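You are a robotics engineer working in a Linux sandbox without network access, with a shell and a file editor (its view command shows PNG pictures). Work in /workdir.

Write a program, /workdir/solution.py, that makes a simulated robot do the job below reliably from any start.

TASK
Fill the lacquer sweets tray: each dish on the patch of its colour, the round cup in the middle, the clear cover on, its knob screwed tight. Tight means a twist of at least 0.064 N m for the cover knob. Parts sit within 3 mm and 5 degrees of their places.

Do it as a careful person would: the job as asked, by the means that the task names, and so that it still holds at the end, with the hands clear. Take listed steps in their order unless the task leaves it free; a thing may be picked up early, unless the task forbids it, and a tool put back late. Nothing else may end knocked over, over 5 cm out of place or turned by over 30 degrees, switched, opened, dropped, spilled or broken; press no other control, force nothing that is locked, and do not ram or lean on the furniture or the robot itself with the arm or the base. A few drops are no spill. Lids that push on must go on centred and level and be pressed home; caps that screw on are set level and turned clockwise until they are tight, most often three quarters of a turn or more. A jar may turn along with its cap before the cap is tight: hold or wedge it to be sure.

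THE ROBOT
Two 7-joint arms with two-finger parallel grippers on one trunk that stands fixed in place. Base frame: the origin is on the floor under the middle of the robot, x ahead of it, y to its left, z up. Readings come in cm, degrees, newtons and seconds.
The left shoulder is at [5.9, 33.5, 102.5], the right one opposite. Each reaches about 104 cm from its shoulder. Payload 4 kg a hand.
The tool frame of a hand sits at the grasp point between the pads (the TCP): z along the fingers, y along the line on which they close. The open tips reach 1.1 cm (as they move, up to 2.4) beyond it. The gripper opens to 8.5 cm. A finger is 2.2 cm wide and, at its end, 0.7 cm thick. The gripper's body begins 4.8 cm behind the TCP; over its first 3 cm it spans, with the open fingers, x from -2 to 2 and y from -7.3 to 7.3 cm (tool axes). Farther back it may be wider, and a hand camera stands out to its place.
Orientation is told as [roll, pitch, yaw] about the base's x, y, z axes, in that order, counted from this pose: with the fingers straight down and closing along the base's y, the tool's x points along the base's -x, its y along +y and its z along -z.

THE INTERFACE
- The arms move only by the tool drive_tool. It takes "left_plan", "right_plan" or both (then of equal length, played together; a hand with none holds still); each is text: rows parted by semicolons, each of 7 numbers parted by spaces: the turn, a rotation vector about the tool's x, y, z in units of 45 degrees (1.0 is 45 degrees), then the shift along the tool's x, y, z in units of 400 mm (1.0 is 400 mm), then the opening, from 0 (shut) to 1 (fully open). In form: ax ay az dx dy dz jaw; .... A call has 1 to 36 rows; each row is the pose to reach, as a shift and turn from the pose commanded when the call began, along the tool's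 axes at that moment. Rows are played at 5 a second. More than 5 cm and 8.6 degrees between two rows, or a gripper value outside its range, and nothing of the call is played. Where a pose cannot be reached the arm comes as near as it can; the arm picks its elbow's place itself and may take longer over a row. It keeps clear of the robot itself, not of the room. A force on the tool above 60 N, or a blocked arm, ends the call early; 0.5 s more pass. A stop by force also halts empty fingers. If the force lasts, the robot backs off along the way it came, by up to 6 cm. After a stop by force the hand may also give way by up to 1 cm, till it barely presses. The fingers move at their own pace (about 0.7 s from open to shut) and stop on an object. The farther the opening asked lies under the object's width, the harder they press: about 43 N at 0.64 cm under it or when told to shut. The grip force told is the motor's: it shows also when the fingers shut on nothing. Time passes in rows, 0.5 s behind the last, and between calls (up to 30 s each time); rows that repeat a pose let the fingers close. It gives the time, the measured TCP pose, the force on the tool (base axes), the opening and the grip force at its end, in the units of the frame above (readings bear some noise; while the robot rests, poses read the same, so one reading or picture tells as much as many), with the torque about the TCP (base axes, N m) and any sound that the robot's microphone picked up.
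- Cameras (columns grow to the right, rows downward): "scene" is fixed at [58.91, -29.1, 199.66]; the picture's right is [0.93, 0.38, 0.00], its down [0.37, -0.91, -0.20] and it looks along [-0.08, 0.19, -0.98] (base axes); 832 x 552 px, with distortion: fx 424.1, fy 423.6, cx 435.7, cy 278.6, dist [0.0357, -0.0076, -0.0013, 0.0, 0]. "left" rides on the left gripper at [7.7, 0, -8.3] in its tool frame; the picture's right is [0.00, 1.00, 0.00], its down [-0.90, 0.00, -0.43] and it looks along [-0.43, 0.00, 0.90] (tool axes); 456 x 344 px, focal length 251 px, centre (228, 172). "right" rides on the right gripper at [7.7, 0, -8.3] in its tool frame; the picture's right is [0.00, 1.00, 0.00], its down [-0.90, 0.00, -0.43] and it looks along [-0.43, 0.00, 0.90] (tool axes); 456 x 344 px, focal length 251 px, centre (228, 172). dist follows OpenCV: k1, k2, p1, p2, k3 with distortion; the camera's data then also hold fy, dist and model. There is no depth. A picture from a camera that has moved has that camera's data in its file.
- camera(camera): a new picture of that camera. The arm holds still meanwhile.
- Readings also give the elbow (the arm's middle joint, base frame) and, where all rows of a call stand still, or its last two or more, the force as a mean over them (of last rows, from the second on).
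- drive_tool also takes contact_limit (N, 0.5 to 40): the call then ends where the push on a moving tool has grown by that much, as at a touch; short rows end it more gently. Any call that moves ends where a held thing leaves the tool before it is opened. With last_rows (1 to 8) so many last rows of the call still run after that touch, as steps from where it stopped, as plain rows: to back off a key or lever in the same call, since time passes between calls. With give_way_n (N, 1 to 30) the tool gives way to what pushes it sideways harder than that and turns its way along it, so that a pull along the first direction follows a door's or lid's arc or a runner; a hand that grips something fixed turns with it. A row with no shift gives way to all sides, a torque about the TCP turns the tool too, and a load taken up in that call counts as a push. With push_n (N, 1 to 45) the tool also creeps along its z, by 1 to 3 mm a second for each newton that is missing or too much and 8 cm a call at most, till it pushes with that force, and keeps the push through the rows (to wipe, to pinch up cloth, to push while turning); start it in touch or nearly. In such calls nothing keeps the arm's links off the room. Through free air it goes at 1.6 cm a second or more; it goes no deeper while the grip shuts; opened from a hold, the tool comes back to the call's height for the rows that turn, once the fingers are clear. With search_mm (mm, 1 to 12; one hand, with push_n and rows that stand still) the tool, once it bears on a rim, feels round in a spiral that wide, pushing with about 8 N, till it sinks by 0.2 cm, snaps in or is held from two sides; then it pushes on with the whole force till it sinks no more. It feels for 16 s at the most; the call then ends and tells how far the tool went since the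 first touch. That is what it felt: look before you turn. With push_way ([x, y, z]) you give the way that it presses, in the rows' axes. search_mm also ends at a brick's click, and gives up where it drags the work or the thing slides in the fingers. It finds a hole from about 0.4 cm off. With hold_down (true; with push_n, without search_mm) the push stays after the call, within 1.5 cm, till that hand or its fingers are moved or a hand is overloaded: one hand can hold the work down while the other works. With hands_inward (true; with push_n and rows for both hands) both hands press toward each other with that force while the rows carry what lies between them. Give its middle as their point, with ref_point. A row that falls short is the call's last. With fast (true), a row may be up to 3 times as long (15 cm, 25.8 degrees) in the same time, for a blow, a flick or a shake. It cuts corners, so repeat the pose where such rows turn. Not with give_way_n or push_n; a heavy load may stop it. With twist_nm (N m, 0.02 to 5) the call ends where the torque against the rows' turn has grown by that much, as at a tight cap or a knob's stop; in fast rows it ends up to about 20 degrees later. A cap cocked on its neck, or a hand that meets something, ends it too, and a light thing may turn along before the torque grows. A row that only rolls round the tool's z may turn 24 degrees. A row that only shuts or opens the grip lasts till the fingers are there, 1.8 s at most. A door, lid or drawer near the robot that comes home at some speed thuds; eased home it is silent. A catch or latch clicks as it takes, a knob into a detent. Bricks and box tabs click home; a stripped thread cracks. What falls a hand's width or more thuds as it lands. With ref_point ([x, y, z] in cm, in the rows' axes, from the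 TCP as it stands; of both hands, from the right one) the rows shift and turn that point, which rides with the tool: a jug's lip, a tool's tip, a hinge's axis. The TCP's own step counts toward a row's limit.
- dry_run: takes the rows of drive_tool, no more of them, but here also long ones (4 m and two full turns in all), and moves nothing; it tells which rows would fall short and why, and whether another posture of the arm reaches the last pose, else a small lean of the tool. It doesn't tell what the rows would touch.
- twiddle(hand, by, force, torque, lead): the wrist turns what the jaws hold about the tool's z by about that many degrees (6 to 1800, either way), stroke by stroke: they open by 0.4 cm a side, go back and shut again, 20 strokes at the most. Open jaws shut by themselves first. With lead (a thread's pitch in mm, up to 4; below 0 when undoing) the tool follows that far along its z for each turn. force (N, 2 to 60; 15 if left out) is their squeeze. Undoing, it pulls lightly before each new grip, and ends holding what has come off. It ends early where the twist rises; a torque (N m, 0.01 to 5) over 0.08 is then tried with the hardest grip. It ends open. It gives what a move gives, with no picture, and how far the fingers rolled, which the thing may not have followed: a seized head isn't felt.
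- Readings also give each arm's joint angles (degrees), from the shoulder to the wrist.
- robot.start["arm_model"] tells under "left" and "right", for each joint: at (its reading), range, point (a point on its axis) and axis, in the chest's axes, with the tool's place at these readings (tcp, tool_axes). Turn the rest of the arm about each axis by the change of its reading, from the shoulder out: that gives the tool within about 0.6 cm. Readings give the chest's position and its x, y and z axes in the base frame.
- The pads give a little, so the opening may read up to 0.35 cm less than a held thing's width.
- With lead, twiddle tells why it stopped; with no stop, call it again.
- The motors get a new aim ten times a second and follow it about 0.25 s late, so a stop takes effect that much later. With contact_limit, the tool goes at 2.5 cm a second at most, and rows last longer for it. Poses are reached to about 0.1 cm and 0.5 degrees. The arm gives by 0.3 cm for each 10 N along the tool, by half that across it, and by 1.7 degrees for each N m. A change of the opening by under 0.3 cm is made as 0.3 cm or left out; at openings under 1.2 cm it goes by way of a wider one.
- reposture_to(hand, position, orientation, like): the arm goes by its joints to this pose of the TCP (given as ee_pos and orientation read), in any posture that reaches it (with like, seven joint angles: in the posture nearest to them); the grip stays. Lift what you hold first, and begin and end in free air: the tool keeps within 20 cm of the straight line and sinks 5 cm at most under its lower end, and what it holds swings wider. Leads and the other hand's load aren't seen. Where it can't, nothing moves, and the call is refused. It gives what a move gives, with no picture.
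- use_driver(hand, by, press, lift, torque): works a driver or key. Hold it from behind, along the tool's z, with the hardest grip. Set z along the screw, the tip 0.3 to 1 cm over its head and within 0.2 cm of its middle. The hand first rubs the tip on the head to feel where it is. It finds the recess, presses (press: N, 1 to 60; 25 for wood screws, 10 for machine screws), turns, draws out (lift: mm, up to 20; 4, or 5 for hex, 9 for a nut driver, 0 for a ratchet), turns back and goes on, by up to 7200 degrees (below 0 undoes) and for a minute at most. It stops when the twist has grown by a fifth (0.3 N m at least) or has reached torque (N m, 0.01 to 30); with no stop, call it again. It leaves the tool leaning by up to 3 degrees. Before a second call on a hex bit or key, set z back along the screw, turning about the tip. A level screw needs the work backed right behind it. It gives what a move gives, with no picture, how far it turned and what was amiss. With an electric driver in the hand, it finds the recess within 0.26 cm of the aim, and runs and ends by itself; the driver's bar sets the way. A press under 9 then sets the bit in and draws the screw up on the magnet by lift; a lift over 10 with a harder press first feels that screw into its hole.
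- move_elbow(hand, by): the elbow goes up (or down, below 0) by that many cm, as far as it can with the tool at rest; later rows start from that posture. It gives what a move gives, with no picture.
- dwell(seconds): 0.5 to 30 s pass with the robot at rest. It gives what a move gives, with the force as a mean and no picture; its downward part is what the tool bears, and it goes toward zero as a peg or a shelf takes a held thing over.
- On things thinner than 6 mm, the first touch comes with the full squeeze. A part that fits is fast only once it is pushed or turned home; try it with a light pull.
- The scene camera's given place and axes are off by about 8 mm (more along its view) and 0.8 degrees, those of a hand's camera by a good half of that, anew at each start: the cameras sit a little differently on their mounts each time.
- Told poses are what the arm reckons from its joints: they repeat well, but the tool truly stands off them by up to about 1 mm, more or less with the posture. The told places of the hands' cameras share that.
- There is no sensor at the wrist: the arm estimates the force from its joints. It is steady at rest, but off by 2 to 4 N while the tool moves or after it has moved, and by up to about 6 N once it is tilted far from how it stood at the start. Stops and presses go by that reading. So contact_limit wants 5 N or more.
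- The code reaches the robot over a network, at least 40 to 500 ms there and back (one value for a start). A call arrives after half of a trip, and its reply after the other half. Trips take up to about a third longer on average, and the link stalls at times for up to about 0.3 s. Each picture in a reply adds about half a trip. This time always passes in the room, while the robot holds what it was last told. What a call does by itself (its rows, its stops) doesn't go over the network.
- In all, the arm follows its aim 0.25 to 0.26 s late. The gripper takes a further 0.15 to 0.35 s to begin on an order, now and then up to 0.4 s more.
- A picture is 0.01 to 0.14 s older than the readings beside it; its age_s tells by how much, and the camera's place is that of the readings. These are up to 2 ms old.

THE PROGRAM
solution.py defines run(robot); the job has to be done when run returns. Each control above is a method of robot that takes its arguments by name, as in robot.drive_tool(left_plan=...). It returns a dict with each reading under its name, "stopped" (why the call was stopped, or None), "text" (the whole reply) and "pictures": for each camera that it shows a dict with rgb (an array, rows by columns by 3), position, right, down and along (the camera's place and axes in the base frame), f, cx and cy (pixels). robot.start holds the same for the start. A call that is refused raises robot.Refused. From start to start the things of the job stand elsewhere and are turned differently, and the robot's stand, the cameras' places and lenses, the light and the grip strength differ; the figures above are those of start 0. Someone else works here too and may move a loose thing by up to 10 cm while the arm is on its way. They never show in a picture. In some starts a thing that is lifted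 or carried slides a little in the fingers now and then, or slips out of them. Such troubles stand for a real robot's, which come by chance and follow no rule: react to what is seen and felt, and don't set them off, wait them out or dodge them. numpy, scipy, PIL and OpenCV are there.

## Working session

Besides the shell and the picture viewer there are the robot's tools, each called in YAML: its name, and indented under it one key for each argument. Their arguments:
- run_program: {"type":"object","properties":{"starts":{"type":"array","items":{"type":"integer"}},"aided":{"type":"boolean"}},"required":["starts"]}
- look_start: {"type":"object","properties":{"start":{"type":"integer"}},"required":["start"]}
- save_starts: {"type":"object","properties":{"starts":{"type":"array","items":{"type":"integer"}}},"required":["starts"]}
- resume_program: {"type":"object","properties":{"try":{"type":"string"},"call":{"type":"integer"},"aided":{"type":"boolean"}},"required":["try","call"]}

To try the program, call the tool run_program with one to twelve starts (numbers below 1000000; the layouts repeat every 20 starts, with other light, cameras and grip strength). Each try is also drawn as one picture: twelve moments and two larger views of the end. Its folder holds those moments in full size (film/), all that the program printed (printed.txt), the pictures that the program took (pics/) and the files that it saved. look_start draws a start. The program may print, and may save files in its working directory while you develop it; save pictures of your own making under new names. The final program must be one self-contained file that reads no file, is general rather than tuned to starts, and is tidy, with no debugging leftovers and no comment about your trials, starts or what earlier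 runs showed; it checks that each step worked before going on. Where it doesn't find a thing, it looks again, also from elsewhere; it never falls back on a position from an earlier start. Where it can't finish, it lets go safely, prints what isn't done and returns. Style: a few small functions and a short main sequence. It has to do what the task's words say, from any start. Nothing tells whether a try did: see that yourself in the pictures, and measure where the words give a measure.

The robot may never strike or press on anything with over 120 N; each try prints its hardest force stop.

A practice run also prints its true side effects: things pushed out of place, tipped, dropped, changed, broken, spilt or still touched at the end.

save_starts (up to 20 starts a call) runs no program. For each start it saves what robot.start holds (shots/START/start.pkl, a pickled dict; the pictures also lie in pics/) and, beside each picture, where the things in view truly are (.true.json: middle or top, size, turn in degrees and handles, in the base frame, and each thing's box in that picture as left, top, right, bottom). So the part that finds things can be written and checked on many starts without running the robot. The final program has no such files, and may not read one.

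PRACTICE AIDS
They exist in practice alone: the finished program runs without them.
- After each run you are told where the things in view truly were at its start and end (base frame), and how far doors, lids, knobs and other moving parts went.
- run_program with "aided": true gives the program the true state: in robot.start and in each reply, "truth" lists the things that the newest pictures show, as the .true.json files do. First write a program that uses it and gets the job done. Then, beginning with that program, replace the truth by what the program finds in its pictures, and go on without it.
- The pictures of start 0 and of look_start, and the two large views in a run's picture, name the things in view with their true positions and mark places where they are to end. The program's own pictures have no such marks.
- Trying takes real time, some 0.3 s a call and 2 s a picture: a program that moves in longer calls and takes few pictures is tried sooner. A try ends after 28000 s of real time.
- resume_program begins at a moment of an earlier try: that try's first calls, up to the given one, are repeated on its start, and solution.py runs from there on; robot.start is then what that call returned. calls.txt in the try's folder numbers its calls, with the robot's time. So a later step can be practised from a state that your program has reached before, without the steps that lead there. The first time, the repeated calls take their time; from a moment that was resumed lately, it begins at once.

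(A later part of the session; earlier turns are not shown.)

```bash
cd /workdir && awk '/> start_knob/{f=1} f' runs/038_start49/debug.txt | cut -c1-200 | head -120
```

```text
> start_knob  knob
> pick  right knob
  186 t372.5 r n15 (32.77,-23.55,88.90 y-120.2 t0.3) w140 j [28, 11, 10, 129, -3, 40, 44] jaw 3.91 0.1 F[-0.7, -0.4, 0.3] Tz 0.02   
  187 LOOK right
     search knob0 (32.82,-23.48,82.00 y0.0 t0.0) 0.99
  188 t373.6 r n1 (32.77,-23.54,88.89 y-120.2 t0.3) w140 j [28, 11, 10, 129, -3, 40, 44] jaw 3.91 0.0 F[-0.6, -0.3, 0.4] Tz 0.02   
  189 t376.8 r n13 (32.82,-23.53,85.19 y-120.3 t0.2) w140 j [26, 16, 9, 132, -4, 32, 46] jaw 3.91 0.0 F[0.1, -0.1, 0.2] Tz 0.01 {'contact_limit': 7}  
  190 t378.2 r n1 (32.82,-23.46,85.29 y-119.9 t0.0) w140 j [26, 16, 8, 132, -4, 32, 46] jaw 2.99 28.0 F[-0.2, 0.5, 0.8] Tz 0.04   
  191 t379.1 r n1 (32.80,-23.47,86.74 y-119.9 t0.0) w140 j [27, 14, 9, 131, -4, 36, 45] jaw 2.99 28.2 F[-0.7, -0.5, 0.1] Tz 0.03   
> set_on  right cover  
  192 t380.1 r n2 (32.82,-23.44,89.32 y-119.9 t0.0) w140 j [27, 10, 9, 128, -2, 41, 44] jaw 2.99 28.0 F[0.5, 0.7, -0.7] Tz 0.0   
  193 t384.9 r n20 (46.41,-47.68,94.18 y-109.0 t0.1) w90 j [-9, 23, 16, 99, -7, 59, 98] jaw 2.05 0.0 F[-0.4, 0.7, 0.1] Tz 0.09  stopped in row 20 (right hand): the held thing left the tool; the comman
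!! Trouble: the knob slipped out of the fingers
> make_safe 
> find  knob
  194 t386.2 r n3 (46.43,-47.69,98.50 y-109.1 t0.1) w90 j [-8, 20, 16, 94, -6, 67, 97] jaw 2.05 0.0 F[-0.7, 1.5, 0.6] Tz -0.07   
  195 t387.6 r n4 (46.42,-47.70,99.01 y-109.1 t0.1) w90 j [-8, 20, 16, 94, -6, 68, 97] jaw 2.05 0.0 F[-0.7, 0.3, -0.2] Tz -0.08   
  196 LOOK right
     search knob0 (45.03,-50.57,82.00 y0.0 t0.0) 0.45
     search knob73 (45.12,-51.49,82.00 y156.0 t0.0) 0.54
     search knob90 (45.84,-51.46,82.00 y-164.7 t0.0) 0.54
     search knob180 (44.87,-50.69,82.00 y0.0 t0.0) 0.55
  197 t390.8 r n6 (44.81,-50.71,104.05 y-113.4 t0.2) w90 j [-11, 17, 18, 88, -5, 76, 96] jaw 2.05 0.0 F[-1.1, -0.1, 0.5] Tz 0.11   
  198 LOOK right
     search knob0 (45.76,-49.29,82.00 y0.0 t0.0) 0.58
     search knob73 (45.76,-49.87,82.00 y159.8 t0.0) 0.53
     search knob90 (45.58,-49.73,82.00 y145.9 t0.0) 0.66
     search knob180 (45.66,-49.51,82.00 y0.0 t0.0) 0.49
  199 t396.7 r n20 (45.60,-49.69,99.96 y128.2 t0.1) w210 j [6, 22, 42, 93, -15, 71, -14] jaw 2.05 0.0 F[-0.8, 1.0, 2.2] Tz 0.02   
  200 t397.5 r n1 (45.58,-49.73,99.96 y128.3 t0.1) w209 j [6, 22, 42, 93, -15, 71, -14] jaw 2.05 0.0 F[-1.1, 1.0, 2.2] Tz 0.01   
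  201 LOOK right
     search knob0 (44.84,-45.03,82.00 y0.0 t0.0) 0.58
     search knob73 (44.68,-44.40,82.00 y12.7 t0.0) 0.61
     search knob90 (44.06,-45.04,82.00 y68.6 t0.0) 0.53
     search knob180 (44.64,-44.99,82.00 y0.0 t0.0) 0.44
  202 t403.4 r n20 (45.57,-49.68,100.04 y8.2 t0.3) w330 j [24, 32, 74, 94, -31, 78, -117] jaw 2.05 0.1 F[0.3, 0.8, 0.4] Tz 0.08   
  203 LOOK right
     search knob0 (49.36,-47.03,82.00 y0.0 t0.0) 0.53
     search knob73 (49.56,-47.12,82.00 y162.3 t0.0) 0.52
     search knob90 (49.83,-47.24,82.00 y-122.5 t0.0) 0.58
     search knob180 (49.54,-47.21,82.00 y0.0 t0.0) 0.57
  204 t409.3 r n20 (39.98,-44.01,107.97 y118.1 t0.1) w225 j [32, 9, 59, 95, -7, 81, -34] jaw 2.05 0.1 F[-0.4, 1.2, 1.3] Tz -0.05   
  205 t413.9 r n20 (40.03,-44.02,107.98 y-92.0 t0.2) w75 j [16, 7, 40, 94, -4, 80, 112] jaw 2.05 0.1 F[-0.9, 0.6, 0.6] Tz -0.13   
  206 t416.4 r n9 (39.98,-43.99,108.02 y-32.3 t0.1) w15 j [10, 6, 32, 94, -4, 80, 170] jaw 2.05 0.1 F[-0.4, -0.1, 1.1] Tz -0.07   
  207 t419.6 l n13 (45.10,21.99,106.01 y3.7 t0.1) w20 j [12, 14, -5, 88, 1, 78, 160] jaw 6.72 0.0 F[-1.4, 2.2, -1.8] Tz -0.06   
  208 LOOK left
     search knob0 (45.58,-49.73,82.00 y145.9 t0.0) 0.00
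     search knob73 (45.58,-49.73,82.00 y145.9 t0.0) 0.00
     search knob90 (45.58,-49.73,82.00 y145.9 t0.0) 0.00
     search knob180 (48.01,5.89,82.00 y0.0 t0.0) 0.22
  209 t424.9 l n17 (52.01,24.98,106.03 y89.8 t0.1) w100 j [18, 22, 14, 77, -5, 82, 85] jaw 6.72 0.1 F[-1.3, 5.4, -1.7] Tz -0.04   
  210 LOOK left
     search knob0 (28.99,15.28,82.00 y0.0 t0.0) 0.33
     search knob73 (29.44,16.18,82.00 y0.6 t0.0) 0.35
     search knob90 (29.33,15.94,82.00 y12.0 t0.0) 0.42
     search knob180 (28.90,15.32,82.00 y0.0 t0.0) 0.42
  211 t430.1 l n16 (58.07,25.04,105.97 y170.9 t0.1) w180 j [26, 32, 33, 64, -17, 88, 13] jaw 6.72 0.0 F[-0.3, 2.2, -0.6] Tz -0.16   
  212 LOOK left
     search knob0 (30.39,41.39,82.00 y0.0 t0.0) 0.26
     search knob73 (18.41,42.59,82.00 y92.5 t0.0) 0.35
     search knob90 (20.30,42.74,82.00 y-77.9 t0.0) 0.27
     search knob180 (29.24,41.94,82.00 y0.0 t0.0) 0.33
  213 t435.3 l n16 (51.96,45.04,105.95 y164.4 t0.3) w150 j [6, 25, 33, 76, -14, 84, 42] jaw 6.72 0.0 F[-1.4, 2.8, -2.5] Tz 0.08   
  214 LOOK left
     search knob0 (29.05,46.84,82.00 y0.0 t0.0) 0.31
     search knob73 (13.64,66.07,82.00 y86.3 t0.0) 0.44
     search knob90 (13.78,66.21,82.00 y65.3 t0.0) 0.47
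     search knob180 (29.05,46.87,82.00 y0.0 t0.0) 0.35
  215 t441.2 l n20 (39.97,44.00,105.94 y67.9 t0.0) w50 j [2, 7, 23, 97, -3, 76, 134] jaw 6.72 0.1 F[-2.7, 1.5, -0.2] Tz -0.05   
  216 t443.1 l n6 (40.02,44.00,105.97 y32.6 t0.1) w15 j [-1, 7, 19, 97, -2, 77, 168] jaw 6.72 0.1 F[-2.8, 2.4, -1.6] Tz -0.23   
  217 LOOK left
     search knob0 (28.90,69.31,82.00 y0.0 t0.0) 0.24
     search knob73 (28.69,68.76,82.00 y166.5 t0.0) 0.27
     search knob90 (28.75,70.61,82.00 y12.4 t0.0) 0.36
     search knob180 (28.68,69.38,82.00 y0.0 t0.0) 0.23
  218 t448.7 l n18 (32.03,7.94,106.05 y-24.7 t0.3) w20 j [37, 8, -8, 96, 1, 76, 160] jaw 6.72 0.1 F[-1.0, 1.8, -2.2] Tz 0.14   
  219 LOOK left
     search knob0 (27.36,-22.86,82.00 y0.0 t0.0) 0.26
     search knob73 (28.26,-25.13,82.00 y-91.5 t0.0) 0.31
     search knob90 (27.35,-23.27,82.00 y32.8 t0.0) 0.33
     search knob180 (27.46,-23.77,82.00 y0.0 t0.0) 0.31
  220 t454.3 l n18 (39.95,44.03,108.00 y32.8 t0.2) w15 j [1, 6, 22, 94, -2, 80, 168] jaw 6.72 0.1 F[-0.8, 2.7, -1.4] Tz 0.0   
  221 t457.6 r n13 (44.96,-22.01,106.01 y-3.8 t0.1) w20 j [31, 13, 20, 89, -5, 78, 166] jaw 2.05 0.0 F[-0.5, 0.0, 1.2] Tz -0.01   
  222 LOOK right
     search knob0 (46.64,-48.80,82.00 y0.0 t0.0) 0.03
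     search knob73 (46.64,-48.40,82.00 y-24.0 t0.0) 0.03
     search knob90 (46.84,-48.20,82.00 y152.0 t0.0) 0.03
     search knob180 (46.44,-48.60,82.00 y0.0 t0.0) 0.03
  223 t462.9 r n17 (52.01,-25.00,106.04 y-89.9 t0.1) w100 j [36, 24, 42, 78, -16, 84, 95] jaw 2.05 0.1 F[-0.5, -0.5, 0.8] Tz -0.12   
  224 LOOK right
     search knob0 (29.09,-15.39,82.00 y0.0 t0.0) 0.36
     search knob73 (49.80,-55.96,82.00 y162.0 t0.0) 0.21
     search knob90 (51.06,-56.32,82.00 y-63.1 t0.0) 0.22
     search knob180 (28.99,-15.38,82.00 y0.0 t0.0) 0.40
  225 t468.0 r n16 (58.00,-24.98,106.02 y-170.9 t0.3) w180 j [36, 37, 58, 64, -31, 93, 23] jaw 2.05 0.0 F[-0.1, 0.2, -0.1] Tz 0.12   
  226 LOOK right
     search knob0 (41.41,-54.20,82.00 y0.0 t0.0) 0.38
     search knob73 (41.05,-54.40,82.00 y115.6 t0.0) 0.49
     search knob90 (41.80,-54.84,82.00 y-153.7 t0.0) 0.42
     search knob180 (41.81,-54.21,82.00 y0.0 t0.0) 0.41
  227 t473.2 r n16 (52.01,-45.05,106.08 y-164.0 t0.1) w150 j [18, 29, 57, 76, -24, 87, 52] jaw 2.05 0.0 F[-0.3, 0.4, 0.5] Tz 0.0   
  228 LOOK right
     search knob0 (42.92,-49.42,82.00 y0.0 t0.0) 0.70
     search knob73 (42.23,-49.24,82.00 y83.5 t0.0) 0.62
     search knob90 (42.34,-49.29,82.00 y87.6 t0.0) 0.60
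     search knob180 (42.72,-49.00,82.00 y145.9 t0.0) 0.58
  229 t479.1 r n20 (40.06,-44.03,105.99 y-62.3 t0.3) w45 j [23, 8, 48, 98, -6, 77, 144] jaw 2.05 0.3 F[-1.4, -0.4, 1.0] Tz 0.09   
  230 t480.7 r n5 (40.01,-44.01,105.98 y-32.1 t0.1) w15 j [19, 8, 43, 98, -5, 77, 173] jaw 2.05 0.0 F[-0.5, 1.0, 0.8] Tz 0.03   
  231 LOOK right
     search knob0 (49.63,-50.00,82.00 y0.0 t0.0) 0.62
     search knob73 (50.39,-49.96,82.00 y-100.6 t0.0) 0.63
     search knob90 (49.90,-50.47,82.00 y-160.8 t0.0) 0.64
     search knob180 (49.76,-50.04,82.00 y0.0 t0.0) 0.60
  232 t486.2 r n18 (32.02,-7.96,105.99 y23.8 t0.4) w20 j [55, 8, 13, 96, -2, 77, 162] jaw 2.05 0.1 F[0.4, 0.8, 1.1] Tz 0.01   
  233 LOOK right
     search knob0 (27.86,-20.60,82.00 y0.0 t0.0) 0.25
     search knob73 (26.34,-22.86,82.00 y127.7 t0.0) 0.29
     search knob90 (26.35,-22.83,82.00 y131.5 t0.0) 0.27
     search knob180 (20.89,-0.05,82.00 y0.0 t0.0) 0.27
> start_knob  knob
```

View /workdir/runs/038_start49/film.png

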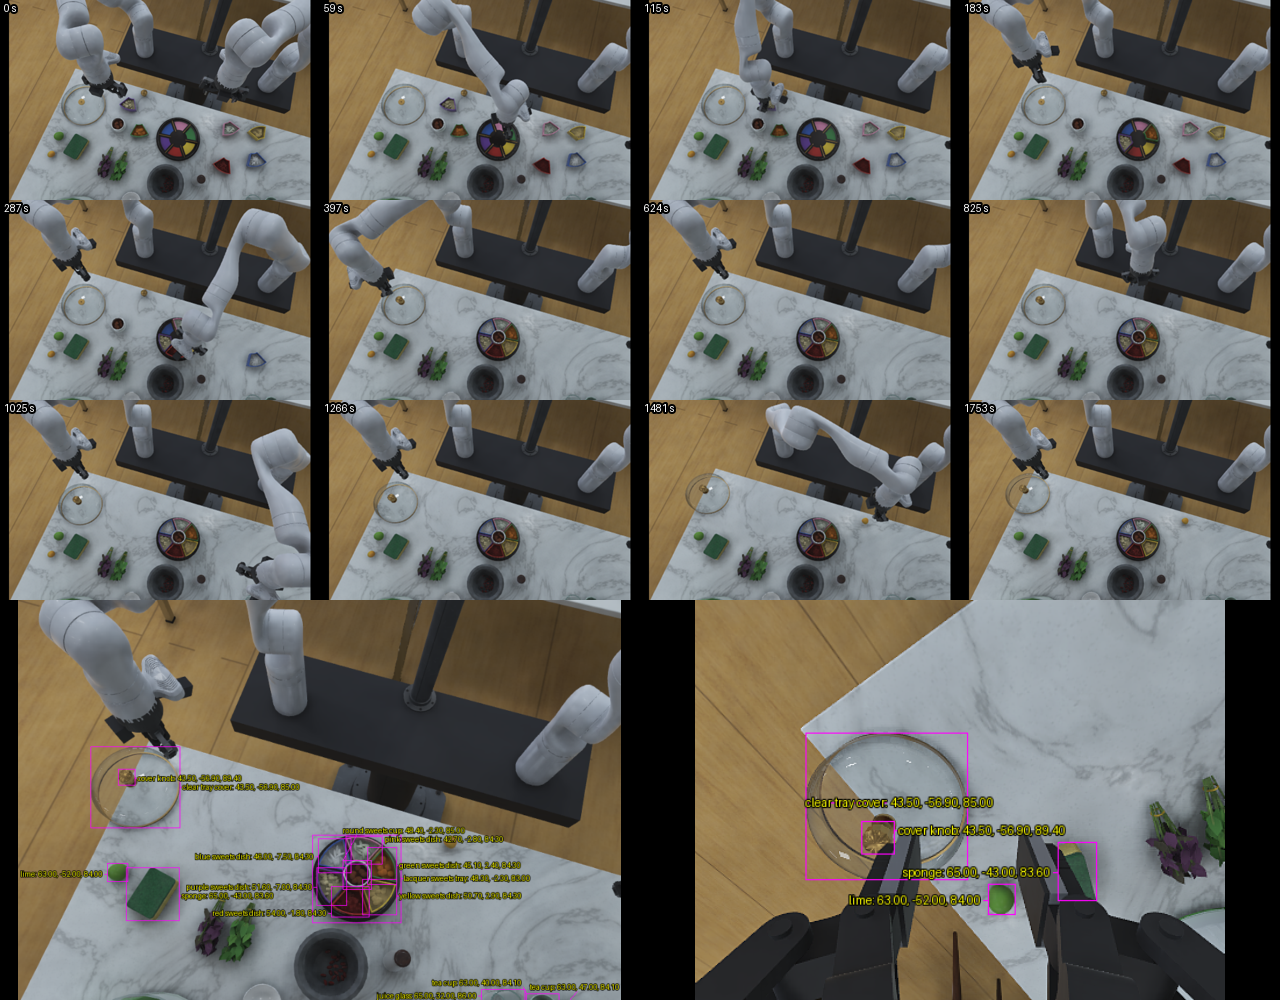

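```bash
cd /workdir && awk '/> start_knob/{f=1} f' runs/038_start49/debug.txt | grep -n "^>\|!!\|0\.[789][0-9]$\|1\.00$\|contact_limit\|hold" | cut -c1-210 | sed -n 1,110p; grep "search knob" runs/038_start*/debug.txt | awk -F: '{c[$1]++; if (c[$1]<=6) print}' | cut -c1-120 | head -50
```

```text
1:> start_knob  knob
2:> pick  right knob
5:     search knob0 (32.82,-23.48,82.00 y0.0 t0.0) 0.99
7:  189 t376.8 r n13 (32.82,-23.53,85.19 y-120.3 t0.2) w140 j [26, 16, 9, 132, -4, 32, 46] jaw 3.91 0.0 F[0.1, -0.1, 0.2] Tz 0.01 {'contact_limit': 7}  
10:> set_on  right cover  
13:!! Trouble: the knob slipped out of the fingers
14:> make_safe 
15:> find  knob
103:     search knob0 (42.92,-49.42,82.00 y0.0 t0.0) 0.70
120:> start_knob  knob
121:> pick  right knob
124:  236 t497.5 r n1 (42.92,-49.42,89.25 y-150.0 t0.1) w127 j [9, 29, 47, 109, -26, 53, 81] jaw 3.91 0.3 F[-0.6, 1.5, 7.7] Tz 0.09 {'contact_limit': 10}  
132:  240 t503.7 r n1 (45.32,-50.71,89.26 y-112.2 t0.1) w89 j [1, 29, 36, 104, -21, 54, 112] jaw 3.91 0.7 F[-1.5, 0.8, 5.6] Tz 0.12 {'contact_limit': 10}  
138:> find  knob
188:     search knob73 (13.32,66.17,82.00 y81.2 t0.0) 0.70
233:     search knob73 (50.39,-50.05,82.00 y-106.8 t0.0) 0.70
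242:!! Trouble: the fingers did not get round the knob
243:> make_safe 
244:> find  knob
332:     search knob0 (42.92,-49.47,82.00 y0.0 t0.0) 0.73
349:> start_knob  knob
350:> pick  right knob
353:  323 t728.4 r n1 (42.90,-49.51,89.24 y-150.0 t0.1) w127 j [12, 30, 52, 109, -30, 55, 84] jaw 3.91 0.2 F[-1.3, 1.0, 6.9] Tz 0.24 {'contact_limit': 10}  
359:> find  knob
465:  366 t839.4 r n1 (50.26,-50.14,89.26 y159.3 t0.1) w180 j [6, 36, 43, 95, -28, 60, 26] jaw 3.96 0.9 F[-1.7, 1.2, 8.6] Tz 0.05 {'contact_limit': 10}  
473:  370 t845.1 r n2 (42.68,-47.22,89.23 y152.2 t0.1) w187 j [13, 27, 48, 111, -26, 52, 20] jaw 3.91 0.2 F[-0.5, 0.4, 3.6] Tz 0.04 {'contact_limit': 10}  
481:  374 t851.3 r n2 (45.68,-48.12,89.22 y113.8 t0.1) w226 j [17, 35, 57, 106, -34, 59, -12] jaw 3.91 0.2 F[0.8, 1.7, 4.9] Tz 0.13 {'contact_limit': 10}  
489:  378 t856.4 r n2 (45.53,-46.86,89.23 y105.1 t0.1) w236 j [20, 35, 59, 107, -35, 59, -21] jaw 3.91 0.8 F[-0.8, 2.5, 6.2] Tz 0.1 {'contact_limit': 10}  
496:  381 t859.1 r n13 (45.76,-47.21,89.24 y97.7 t0.1) w243 j [20, 36, 61, 106, -36, 60, -27] jaw 3.91 0.0 F[-0.7, 1.6, 3.2] Tz 0.02 {'contact_limit': 7} stopped in row 3 (right hand): the force on the tool cha
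499:  384 t863.3 r n2 (45.83,-47.30,89.24 y97.3 t0.2) w244 j [19, 36, 60, 106, -36, 60, -28] jaw 3.91 0.2 F[-0.5, 1.4, 5.9] Tz 0.21 {'contact_limit': 10}  
506:  387 t866.1 r n13 (45.94,-47.27,89.23 y94.9 t0.1) w246 j [20, 36, 60, 106, -36, 60, -30] jaw 3.91 0.0 F[-1.0, 1.7, 1.7] Tz 0.06 {'contact_limit': 7} stopped in row 3 (right hand): the force on the tool cha
508:!! Trouble: the fingers did not get round the knob
509:> make_safe 
511:> find  knob
515:     search knob73 (46.16,-47.78,82.00 y-178.3 t0.0) 0.72
517:     search knob180 (46.05,-47.46,82.00 y-175.0 t0.0) 0.70
520:     search knob0 (46.14,-47.72,82.00 y-178.3 t0.0) 0.73
521:     search knob73 (46.25,-47.84,82.00 y-165.4 t0.0) 0.70
523:     search knob180 (46.09,-47.53,82.00 y-178.3 t0.0) 0.74
600:     search knob180 (43.07,-50.55,82.00 y0.0 t0.0) 0.71
614:> start_knob  knob
615:> pick  right knob
618:  430 t978.6 r n2 (46.08,-47.55,89.25 y-88.2 t0.0) w69 j [-1, 27, 26, 104, -15, 52, 126] jaw 3.96 1.2 F[-1.8, 1.9, 7.9] Tz 0.15 {'contact_limit': 10}  
624:> find  knob
643:     search knob180 (43.92,-47.44,82.00 y0.0 t0.0) 0.72
731:  474 t1093.5 r n2 (43.90,-47.42,89.23 y-165.2 t0.1) w145 j [18, 32, 57, 109, -32, 56, 68] jaw 3.91 0.2 F[-0.9, 1.1, 7.5] Tz 0.1 {'contact_limit': 10}  
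737:> find  knob
841:!! Trouble: the fingers did not get round the knob
842:> make_safe 
843:> find  knob
948:> start_knob  knob
949:> pick  right knob
952:  557 t1309.6 r n1 (44.80,-52.81,89.24 y-164.7 t0.1) w138 j [3, 32, 45, 103, -27, 56, 68] jaw 3.91 0.0 F[0.3, 1.2, 4.8] Tz 0.07 {'contact_limit': 10}  
958:> find  knob
1054:     search knob90 (70.75,-51.54,82.00 y110.6 t0.0) 0.79
1064:  600 t1415.0 r n12 (70.79,-52.18,85.28 y-159.5 t0.2) w143 j [-8, 62, 30, 42, -26, 81, 48] jaw 3.91 0.1 F[1.0, 1.5, 0.5] Tz 0.2 {'contact_limit': 7}  
1067:> turn_over  right
1072:  607 t1432.8 r n3 (33.92,15.96,89.22 y170.3 t0.1) w250 j [79, 45, 36, 75, -27, 69, -51] jaw 2.48 19.4 F[0.1, 0.7, 1.0] Tz 0.17 {'contact_limit': 10}  
1074:     hold (0.02,-0.03,-3.28 y-89.8 t0.3) -> (1.31,0.23,-5.59 y-89.8 t5.9) [-0.08  5.9   0.  ]
1075:> lower right
1077:  610 t1438.2 r n18 (35.24,15.43,87.10 y170.3 t6.0) w248 j [77, 43, 34, 84, -30, 57, -45] jaw 2.48 19.5 F[-0.1, 1.3, -0.1] Tz 0.07 {'contact_limit': 6}  
1079:> let_go right
1084:  615 t1446.5 r n12 (34.83,15.84,85.14 y170.3 t28.1) w249 j [57, 57, 24, 60, -41, 88, -40] jaw 4.0 0.0 F[-1.0, 1.4, 0.5] Tz -0.06 {'contact_limit': 7}  
1088:  619 t1459.4 r n20 (32.43,16.28,85.48 y169.9 t61.8) w252 j [93, 57, 4, 86, 62, 71, -141] jaw 2.55 19.4 F[2.8, -0.8, 2.2] Tz 0.17 {'contact_limit': 6}  
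1089:  620 t1462.2 r n11 (32.37,16.30,84.21 y170.0 t61.8) w252 j [93, 58, 4, 86, 62, 70, -142] jaw 2.55 18.9 F[3.0, -0.9, 2.6] Tz 0.19 {'contact_limit': 6}  
1093:> pick  right knob
1100:> find  knob
1134:     search knob180 (34.10,15.47,82.00 y0.0 t0.0) 0.77
1143:> find  knob
1174:     search knob0 (34.18,15.67,82.00 y0.0 t0.0) 0.70
1177:     search knob180 (34.13,15.48,82.00 y0.0 t0.0) 0.77
1186:> find  knob
1217:     search knob0 (34.20,15.66,82.00 y0.0 t0.0) 0.72
1220:     search knob180 (34.15,15.48,82.00 y0.0 t0.0) 0.84
1229:> find  knob
1260:     search knob0 (34.16,15.64,82.00 y0.0 t0.0) 0.74
1263:     search knob180 (34.10,15.46,82.00 y0.0 t0.0) 0.83
1272:> find  knob
1306:     search knob180 (34.10,15.47,82.00 y0.0 t0.0) 0.77
1315:> find  knob
1347:     search knob73 (34.42,15.56,82.00 y-108.2 t0.0) 0.71
1349:     search knob180 (34.13,15.50,82.00 y0.0 t0.0) 0.83
1350:!! Trouble: the fingers did not get round the knob
1351:!! Not done, gave up on the knob. Not in place: cover. The knob is not known to be tight.
1352:> make_safe 
runs/038_start44/debug.txt:     search knob0 (35.32,35.94,82.00 y0.0 t0.0) 0.03
runs/038_start44/debug.txt:     search knob0 (37.26,6.22,82.00 y0.0 t0.0) 0.33
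runs/038_start44/debug.txt:     search knob0 (38.61,80.85,82.00 y0.0 t0.0) 0.17
runs/038_start44/debug.txt:     search knob0 (58.18,-14.76,82.00 y0.0 t0.0) 0.99
runs/038_start44/debug.txt:     search knob0 (58.24,-14.74,82.00 y0.0 t0.0) 1.00
runs/038_start44/debug.txt:     search knob0 (75.12,-83.08,82.00 y0.0 t0.0) 0.17
runs/038_start45/debug.txt:     search knob0 (37.69,46.89,82.00 y0.0 t0.0) 0.29
runs/038_start45/debug.txt:     search knob0 (36.59,5.95,82.00 y0.0 t0.0) 0.37
runs/038_start45/debug.txt:     search knob0 (40.38,82.11,82.00 y0.0 t0.0) 0.26
runs/038_start45/debug.txt:     search knob0 (52.91,-25.46,82.00 y0.0 t0.0) 1.00
runs/038_start45/debug.txt:     search knob0 (52.92,-25.42,82.00 y0.0 t0.0) 0.88
runs/038_start45/debug.txt:     search knob0 (52.86,-25.46,82.00 y0.0 t0.0) 1.00
runs/038_start47/debug.txt:     search knob0 (36.95,42.89,82.00 y0.0 t0.0) 0.24
runs/038_start47/debug.txt:     search knob0 (37.23,6.23,82.00 y0.0 t0.0) 0.38
runs/038_start47/debug.txt:     search knob0 (40.19,81.21,82.00 y0.0 t0.0) 0.29
runs/038_start47/debug.txt:     search knob0 (57.24,-25.92,82.00 y0.0 t0.0) 1.00
runs/038_start47/debug.txt:     search knob0 (57.23,-25.92,82.00 y0.0 t0.0) 0.81
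runs/038_start47/debug.txt:     search knob0 (57.11,-25.85,82.00 y0.0 t0.0) 1.00
runs/038_start49/debug.txt:     search knob0 (32.78,-23.53,82.00 y0.0 t0.0) 0.99
runs/038_start49/debug.txt:     search knob0 (29.58,38.50,82.00 y0.0 t0.0) 0.25
runs/038_start49/debug.txt:     search knob0 (28.85,72.14,82.00 y0.0 t0.0) 0.29
runs/038_start49/debug.txt:     search knob0 None 0.00
runs/038_start49/debug.txt:     search knob0 (32.71,-23.52,82.00 y0.0 t0.0) 0.93
runs/038_start49/debug.txt:     search knob0 (71.99,-81.35,82.00 y0.0 t0.0) 0.03
runs/038_start50/debug.txt:     search knob0 (28.72,21.07,82.00 y0.0 t0.0) 0.40
runs/038_start50/debug.txt:     search knob0 (29.97,57.08,82.00 y0.0 t0.0) 0.24
runs/038_start50/debug.txt:     search knob0 (28.83,72.24,82.00 y0.0 t0.0) 0.26
runs/038_start50/debug.txt:     search knob0 (34.98,-14.21,82.00 y0.0 t0.0) 0.97
runs/038_start50/debug.txt:     search knob0 (34.95,-14.07,82.00 y0.0 t0.0) 1.00
runs/038_start50/debug.txt:     search knob0 None 0.00
runs/038_start52/debug.txt:     search knob0 (46.64,10.02,82.80 y0.0 t0.0) 0.24
runs/038_start52/debug.txt:     search knob0 (29.20,38.85,82.00 y0.0 t0.0) 0.27
runs/038_start52/debug.txt:     search knob0 (28.85,71.75,82.00 y0.0 t0.0) 0.23
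runs/038_start52/debug.txt:     search knob0 (34.15,-23.97,82.00 y0.0 t0.0) 0.89
runs/038_start52/debug.txt:     search knob0 (34.21,-23.93,82.00 y0.0 t0.0) 0.87
runs/038_start52/debug.txt:     search knob0 (80.21,-55.77,82.00 y0.0 t0.0) 0.15
runs/038_start53/debug.txt:     search knob0 (37.52,-11.25,82.00 y0.0 t0.0) 0.30
runs/038_start53/debug.txt:     search knob0 (38.01,6.56,82.00 y0.0 t0.0) 0.27
runs/038_start53/debug.txt:     search knob0 (40.19,81.73,82.00 y0.0 t0.0) 0.27
runs/038_start53/debug.txt:     search knob0 (50.38,-22.85,82.00 y0.0 t0.0) 0.97
runs/038_start53/debug.txt:     search knob0 (50.35,-22.78,82.00 y0.0 t0.0) 0.83
runs/038_start53/debug.txt:     search knob0 (50.40,-22.86,82.00 y0.0 t0.0) 0.98
```

```bash
cd /workdir && awk '/> bring  cup/{f=1} /> start_knob/{f=0} f' runs/038_start53/debug.txt | grep -v "search" | cut -c1-215 | head -120
```

```text
> bring  cup
> pick  right cup
  155 t323.1 l n20 (39.95,43.99,108.05 y-170.2 t0.2) w173 j [23, 7, 47, 95, -5, 80, 15] jaw 6.73 0.1 F[-0.1, 0.4, -0.3] Tz 0.01   
  156 t327.7 l n20 (40.01,43.99,108.03 y46.3 t0.2) w29 j [12, 7, 35, 94, -4, 80, 157] jaw 6.73 0.0 F[-1.8, 0.5, 0.1] Tz -0.12   
  157 t329.0 l n3 (40.04,43.96,108.02 y31.9 t0.1) w15 j [11, 6, 33, 94, -4, 80, 170] jaw 6.73 0.0 F[-2.0, -1.1, -1.0] Tz 0.12   
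  158 t333.7 r n20 (57.87,-25.87,89.89 y-46.7 t0.4) w55 j [12, 36, 8, 83, -6, 61, 130] jaw 6.66 0.0 F[0.7, 1.2, 0.7] Tz -0.02   
  159 t334.9 r n3 (57.82,-25.92,89.90 y-60.1 t0.1) w68 j [14, 36, 11, 84, -8, 61, 118] jaw 6.66 0.1 F[-0.2, 2.6, -0.7] Tz -0.09   
  160 LOOK right
  161 t336.1 r n1 (57.82,-25.92,89.90 y-60.1 t0.1) w68 j [14, 36, 11, 84, -8, 61, 118] jaw 6.66 0.1 F[-0.3, 2.4, -0.7] Tz -0.09   
  162 t338.6 r n9 (57.73,-25.88,87.11 y-60.1 t0.0) w68 j [15, 38, 12, 86, -9, 57, 120] jaw 6.66 0.1 F[0.6, 1.0, 0.2] Tz 0.05 {'contact_limit': 7}  
  163 t340.5 r n1 (57.75,-25.84,87.20 y-60.1 t0.1) w69 j [15, 38, 12, 86, -9, 57, 119] jaw 5.71 44.4 F[0.5, 0.9, 0.4] Tz 0.02   
  164 t341.4 r n1 (57.82,-25.81,88.73 y-60.1 t0.1) w69 j [15, 37, 12, 84, -9, 59, 119] jaw 5.71 0.1 F[-0.6, 0.0, 0.2] Tz -0.16   
!! Trouble: the cup slipped out of the fingers
> make_safe 
  165 t342.0 r n3 (57.80,-25.83,89.20 y-60.1 t0.1) w69 j [15, 37, 12, 84, -8, 60, 119] jaw 4.93 0.1 F[-0.1, 0.8, 0.2] Tz -0.26  stopped in row 1 (right hand): the held thing left the tool; the commanded pose is now 
> find  cup
  166 t343.1 r n2 (57.74,-25.83,91.66 y-60.1 t0.1) w69 j [15, 35, 12, 82, -8, 63, 118] jaw 4.93 0.1 F[-0.4, 0.0, -0.5] Tz -0.18   
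  167 t345.0 r n6 (57.84,-25.86,99.01 y-60.1 t0.1) w68 j [14, 32, 12, 74, -6, 75, 117] jaw 4.93 0.1 F[-0.2, 0.7, -0.9] Tz -0.12   
  168 LOOK right
> bring  cup
> pick  right cup
  169 t349.5 r n7 (57.71,-25.94,89.79 y-60.1 t0.1) w68 j [15, 36, 12, 84, -8, 60, 119] jaw 6.8 0.0 F[-1.0, 0.2, -1.1] Tz -0.05   
  170 LOOK right
  171 t351.5 r n1 (57.72,-25.93,89.82 y-60.1 t0.1) w68 j [15, 36, 12, 84, -8, 60, 119] jaw 6.8 0.0 F[-1.1, 0.2, -1.1] Tz -0.04   
  172 t354.0 r n9 (57.68,-25.87,87.16 y-60.1 t0.1) w68 j [14, 38, 11, 86, -8, 57, 119] jaw 6.8 0.1 F[0.4, 1.7, -0.3] Tz 0.14 {'contact_limit': 7}  
  173 t355.9 r n1 (57.70,-25.87,87.19 y-60.1 t0.0) w68 j [14, 38, 11, 86, -8, 57, 119] jaw 5.71 44.3 F[0.5, 1.4, -0.2] Tz 0.1   
  174 t356.8 r n1 (57.74,-25.85,88.75 y-60.1 t0.1) w68 j [14, 37, 11, 85, -8, 59, 118] jaw 5.71 0.0 F[0.0, 0.4, -0.4] Tz -0.15   
!! Trouble: the cup slipped out of the fingers
> make_safe 
  175 t357.5 r n3 (57.71,-25.89,89.17 y-60.1 t0.1) w68 j [14, 37, 11, 84, -8, 59, 118] jaw 4.93 0.1 F[0.4, 0.0, -0.7] Tz -0.25  stopped in row 1 (right hand): the held thing left the tool; the commanded pose is now 
> find  cup
  176 t358.6 r n2 (57.69,-25.86,91.63 y-60.1 t0.1) w68 j [14, 35, 11, 82, -7, 63, 118] jaw 4.9 0.0 F[0.4, 1.2, -0.3] Tz -0.1   
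  177 t360.5 r n6 (57.68,-25.87,99.01 y-60.1 t0.1) w68 j [14, 31, 10, 75, -6, 74, 117] jaw 4.9 0.1 F[-0.4, 0.6, -1.3] Tz -0.01   
  178 LOOK right
> bring  cup
> pick  right cup
  179 t364.6 r n7 (57.42,-25.66,89.79 y-60.1 t0.1) w69 j [14, 36, 11, 84, -7, 60, 118] jaw 6.8 0.1 F[-0.8, -0.3, -0.5] Tz 0.02   
  180 LOOK right
  181 t366.6 r n1 (57.49,-25.49,89.79 y-60.1 t0.1) w69 j [14, 36, 11, 84, -7, 60, 118] jaw 6.8 0.1 F[-0.5, -0.6, -0.7] Tz 0.0   
  182 t369.0 r n9 (57.41,-25.55,87.18 y-60.1 t0.1) w69 j [14, 38, 10, 86, -7, 56, 118] jaw 6.8 0.2 F[-0.5, 0.3, -0.6] Tz 0.19 {'contact_limit': 7}  
  183 t371.1 r n1 (57.41,-25.55,87.21 y-60.1 t0.1) w69 j [14, 38, 10, 86, -7, 56, 118] jaw 5.81 43.9 F[-0.5, 0.3, -0.4] Tz 0.19   
  184 t372.0 r n1 (57.43,-25.56,88.66 y-60.1 t0.0) w69 j [14, 37, 10, 85, -7, 58, 118] jaw 5.81 44.0 F[-0.6, 0.3, -1.7] Tz -0.11   
> set_on  right tray 
  185 t373.1 r n2 (57.39,-25.59,92.25 y-60.1 t0.0) w69 j [14, 34, 10, 82, -6, 64, 117] jaw 5.81 43.8 F[0.0, 0.7, -1.1] Tz -0.09   
  186 t375.2 r n15 (58.14,-9.90,92.12 y-45.8 t0.1) w70 j [27, 41, 6, 70, -4, 70, 113] jaw 4.9 0.0 F[0.5, 0.5, -0.3] Tz -0.02  stopped in row 8 (right hand): the held thing left the tool; the commanded pose is now th
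!! Trouble: the cup slipped out of the fingers
> make_safe 
  187 t376.5 r n3 (58.13,-9.91,97.16 y-45.8 t0.0) w70 j [26, 39, 5, 64, -4, 77, 113] jaw 4.9 0.1 F[-0.6, 0.6, -0.3] Tz -0.08   
> find  cup
  188 t378.0 r n4 (58.18,-9.93,99.02 y-45.8 t0.0) w70 j [26, 38, 5, 62, -3, 80, 113] jaw 4.9 0.0 F[-0.3, 0.4, 0.4] Tz -0.12   
  189 LOOK right
> bring  cup
> pick  right cup
  190 t383.5 r n13 (56.76,-16.79,89.79 y-90.1 t0.2) w108 j [27, 38, 16, 81, -11, 62, 81] jaw 6.8 0.0 F[-0.4, 0.2, -1.3] Tz 0.1   
  191 LOOK right
  192 t385.5 r n1 (56.77,-16.81,89.81 y-90.1 t0.2) w108 j [27, 38, 16, 81, -11, 62, 81] jaw 6.8 0.0 F[-0.3, 0.1, -1.3] Tz 0.11   
  193 t388.0 r n9 (56.80,-16.76,87.19 y-90.1 t0.2) w108 j [27, 40, 16, 83, -12, 59, 82] jaw 6.8 0.1 F[-1.1, 0.6, 0.6] Tz 0.11 {'contact_limit': 7}  
  194 t389.4 r n1 (56.80,-16.76,87.20 y-90.0 t0.2) w108 j [27, 40, 16, 83, -12, 59, 82] jaw 5.75 35.9 F[-1.2, 0.6, 0.9] Tz 0.09   
  195 t390.3 r n1 (56.74,-16.77,88.71 y-90.0 t0.2) w108 j [27, 39, 16, 82, -12, 61, 81] jaw 5.75 35.8 F[-0.5, 0.4, -1.6] Tz -0.12   
> set_on  right tray 
  196 t391.4 r n2 (56.73,-16.75,92.24 y-90.1 t0.2) w108 j [27, 36, 17, 79, -11, 66, 80] jaw 5.75 35.9 F[-0.7, -1.0, -1.7] Tz -0.13   
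  197 t394.2 r n11 (58.81,3.07,92.25 y-73.5 t0.3) w108 j [38, 52, 12, 49, -10, 80, 77] jaw 5.75 36.3 F[-0.4, 0.3, -0.7] Tz 0.09   
  198 LOOK right
     hold (-0.01,0.02,-5.20 y90.0 t0.2) -> (0.02,0.05,-5.23 y90.0 t0.2) [ 0.    0.01 -0.  ]
> lower right 
  199 t395.5 r n1 (58.71,3.06,92.32 y-73.6 t0.3) w108 j [39, 51, 12, 49, -9, 80, 77] jaw 5.75 35.7 F[-0.2, 0.5, -1.3] Tz 0.03   
  200 t397.9 r n9 (58.75,3.08,89.62 y-73.6 t0.3) w108 j [39, 53, 12, 52, -9, 77, 77] jaw 5.75 35.7 F[-0.5, 0.6, -1.1] Tz 0.2 {'contact_limit': 6}  
   < lower 1.5932343238497566
  201 LOOK right
     hold (0.02,0.05,-5.23 y90.0 t0.2) -> (0.02,0.05,-5.22 y90.0 t0.2) [-0.  0.  0.]
> lower right 
  202 t399.1 r n1 (58.74,3.12,89.66 y-73.5 t0.3) w108 j [39, 52, 12, 52, -9, 77, 77] jaw 5.75 35.8 F[-0.6, 0.7, -0.8] Tz 0.19   
  203 t403.6 r n18 (58.78,3.03,88.01 y-73.5 t0.2) w108 j [39, 53, 11, 53, -9, 75, 77] jaw 5.75 36.2 F[-0.5, 0.2, 0.7] Tz 0.14 {'contact_limit': 6} stopped in row 18 (right hand): the force on the tool changed by as 
   < lower -0.014283751110056642
   < set_on 0.014283751110056642
> let_go right
  204 t404.9 r n1 (58.78,3.03,88.00 y-73.5 t0.2) w108 j [39, 53, 11, 53, -9, 75, 77] jaw 6.8 0.1 F[-0.7, 0.1, 0.3] Tz 0.14   
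  205 t406.1 r n3 (58.76,3.03,93.08 y-73.5 t0.2) w108 j [38, 51, 11, 48, -8, 82, 76] jaw 6.8 0.0 F[0.4, 0.0, -1.1] Tz -0.18   
> review  cup
  206 t408.0 r n6 (58.85,3.06,98.97 y-73.5 t0.3) w108 j [37, 51, 10, 38, -8, 92, 76] jaw 6.8 0.2 F[-0.3, 0.7, -0.3] Tz -0.13   
  207 LOOK right
     seated? cup (0.02,-0.11,0.00 y0.0 t0.0) 1.00
   < review True cup(0.02,-0.11,0.00 y0.0 t0.0)
> review  green dish purple dish pink dish red dish blue dish yellow dish cup
  208 t409.8 r n4 (58.85,3.06,98.95 y-73.5 t0.3) w108 j [37, 51, 10, 38, -8, 92, 76] jaw 6.8 0.0 F[-0.3, 0.6, -0.3] Tz -0.13   
  209 LOOK right
     seated? green dish (-0.01,-0.01,0.00 y0.2 t0.0) 1.00
     seated? purple dish (-0.05,0.01,0.00 y0.3 t0.0) 1.00
     seated? pink dish (-0.19,0.02,0.00 y0.3 t0.0) 0.98
     seated? red dish (0.00,-0.07,0.00 y-0.7 t0.0) 1.00
     seated? blue dish (-0.00,0.04,0.00 y0.9 t0.0) 0.98
     seated? yellow dish (-0.02,-0.03,0.00 y-0.2 t0.0) 1.00
     seated? cup (0.03,-0.11,0.00 y-0.0 t0.0) 1.00
   < review True gre(-0.01,-0.01,0.00 y0.2 t0.0) pur(-0.05,0.01,0.00 y0.3 t0.0) pin(-0.19,0.02,0.00 y0.3 t0.0) red(0.00,-0.07,0.00 y-0.7 t0.0) blu(-0.00,0.04,0.00 y0.9 t0.0) yel(-0.02,-0.03,0.00 y-0.2 t0.0) cup(0.03
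```

```bash
cd /workdir && for r in runs/019_* runs/038_*; do echo $r; awk '/> pick/{name=$3" "$4" "$5; n=0} /jaw/{ if (name!="") { for(i=1;i<=NF;i++) if ($i=="jaw") {w=$(i+1); f=$(i+2)}; if (f>10) {printf "%s %s/%s; ", name, w, f; name=""} } } /slipped/{printf "SLIP "}' $r/debug.txt | sed 's/right/r/g; s/left/l/g; s/ dish//g'; echo; done
```

```text
runs/019_start26
l purple 5.74/25.7; r green 5.67/25.1; l green 5.74/25.7; l pink 5.74/23.8; l red 5.67/25.9; l yellow 5.74/26.2; l blue 5.67/26.0; r cup  5.8/23.7; l cup  5.61/28.2; r knob  2.94/28.2; r cover  3.01/28.3; l cover  3.01/29.0; 
runs/019_start28
r purple 5.69/22.1; r green 5.73/22.5; l pink 5.73/22.0; l red 5.69/22.1; l blue 5.69/21.9; l yellow 5.69/22.5; r cup  5.73/24.5; r knob  2.96/24.6; r cover  3.0/25.0; 
runs/019_start31
r purple 5.68/32.7; SLIP r purple 5.68/33.2; r green 5.73/29.9; l pink 5.73/31.6; l red 5.73/31.0; l blue 5.73/29.8; l yellow 5.73/30.1; r cup  5.59/36.1; r knob  2.92/36.2; r cover  2.92/36.6; 
runs/019_start40
r purple 5.68/24.5; r green 5.68/23.2; l pink 5.72/24.6; l red 5.68/25.0; l blue 5.72/22.0; l yellow 5.72/25.1; SLIP l yellow 5.72/22.3; r cup  5.72/27.4; r knob  2.96/27.5; r cover  2.88/27.0; 
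runs/019_start42
r purple 5.67/37.3; r green 5.72/35.0; SLIP r green 5.67/34.3; l pink 5.67/37.4; SLIP l pink 5.67/36.8; l red 5.67/34.7; l yellow 5.72/35.7; l blue 5.67/41.7; r cup  5.59/29.8; r knob  3.0/42.5; r cover  3.0/42.4; 
runs/019_start43
r green 5.72/23.5; r purple 5.72/23.5; l pink 5.67/22.8; l red 5.72/21.0; l blue 5.67/23.2; l yellow 5.72/20.9; r cup  5.75/25.9; r knob  2.92/26.1; r cover  2.92/25.3; 
runs/038_start44
l purple 5.72/22.1; r green 5.69/21.6; l green 5.72/22.9; l red 5.69/22.6; l pink 5.69/22.5; l pink 5.72/20.1; l blue 5.72/21.2; l yellow 5.72/22.1; r cup  5.6/19.5; l cup  5.6/19.5; r knob  2.88/19.1; r cover  3.01/24.5; SLIP r cover  3.01/24.7; SLIP r cover  3.01/20.5; l cover  3.01/20.8; 
runs/038_start45
r green 5.71/32.4; r purple 5.71/30.1; l pink 5.69/32.0; l red 5.69/29.8; l blue 5.71/29.4; l yellow 5.71/29.4; r cup  5.81/29.8; r knob  2.88/36.8; r cover  2.93/36.2; 
runs/038_start47
l purple 5.73/25.2; r green 5.67/25.7; l pink 5.67/26.1; l red 5.67/25.7; l yellow 5.67/24.0; l blue 5.67/25.3; r cup  5.79/26.3; r knob  2.88/21.9; r cover  2.88/22.6; 
runs/038_start49
r purple 5.68/31.7; r green 5.73/28.3; l pink 5.68/30.7; l red 5.68/31.8; l yellow 5.68/30.9; l blue 5.68/28.7; r cup  5.73/34.2; r knob  2.99/28.0; SLIP r knob  2.55/20.1; 
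runs/038_start50
l green 5.71/24.5; l purple 5.68/25.1; l red 5.71/24.9; l pink 5.71/24.9; l blue 5.71/25.5; l yellow 5.71/25.0; r cup  5.8/21.6; r knob  2.93/27.5; r cover  2.99/27.8; 
runs/038_start52
r green 5.67/25.6; r purple 5.67/26.0; l pink 5.67/25.1; l red 5.67/23.2; l blue 5.71/26.1; SLIP l blue 5.67/26.1; l yellow 5.67/25.2; r cup  5.8/23.8; r knob  3.0/23.2; r cover  2.92/28.2; 
runs/038_start53
r green 5.68/39.1; r purple 5.68/36.8; l pink 5.68/38.4; l red 5.68/36.4; l blue 5.68/45.0; l yellow 5.68/37.4; r cup  5.71/44.4; SLIP r cup  5.71/44.3; SLIP r cup  5.81/43.9; SLIP r cup  5.75/35.9; r knob  2.96/43.5; r cover  2.96/43.6; 
runs/038_start54
```

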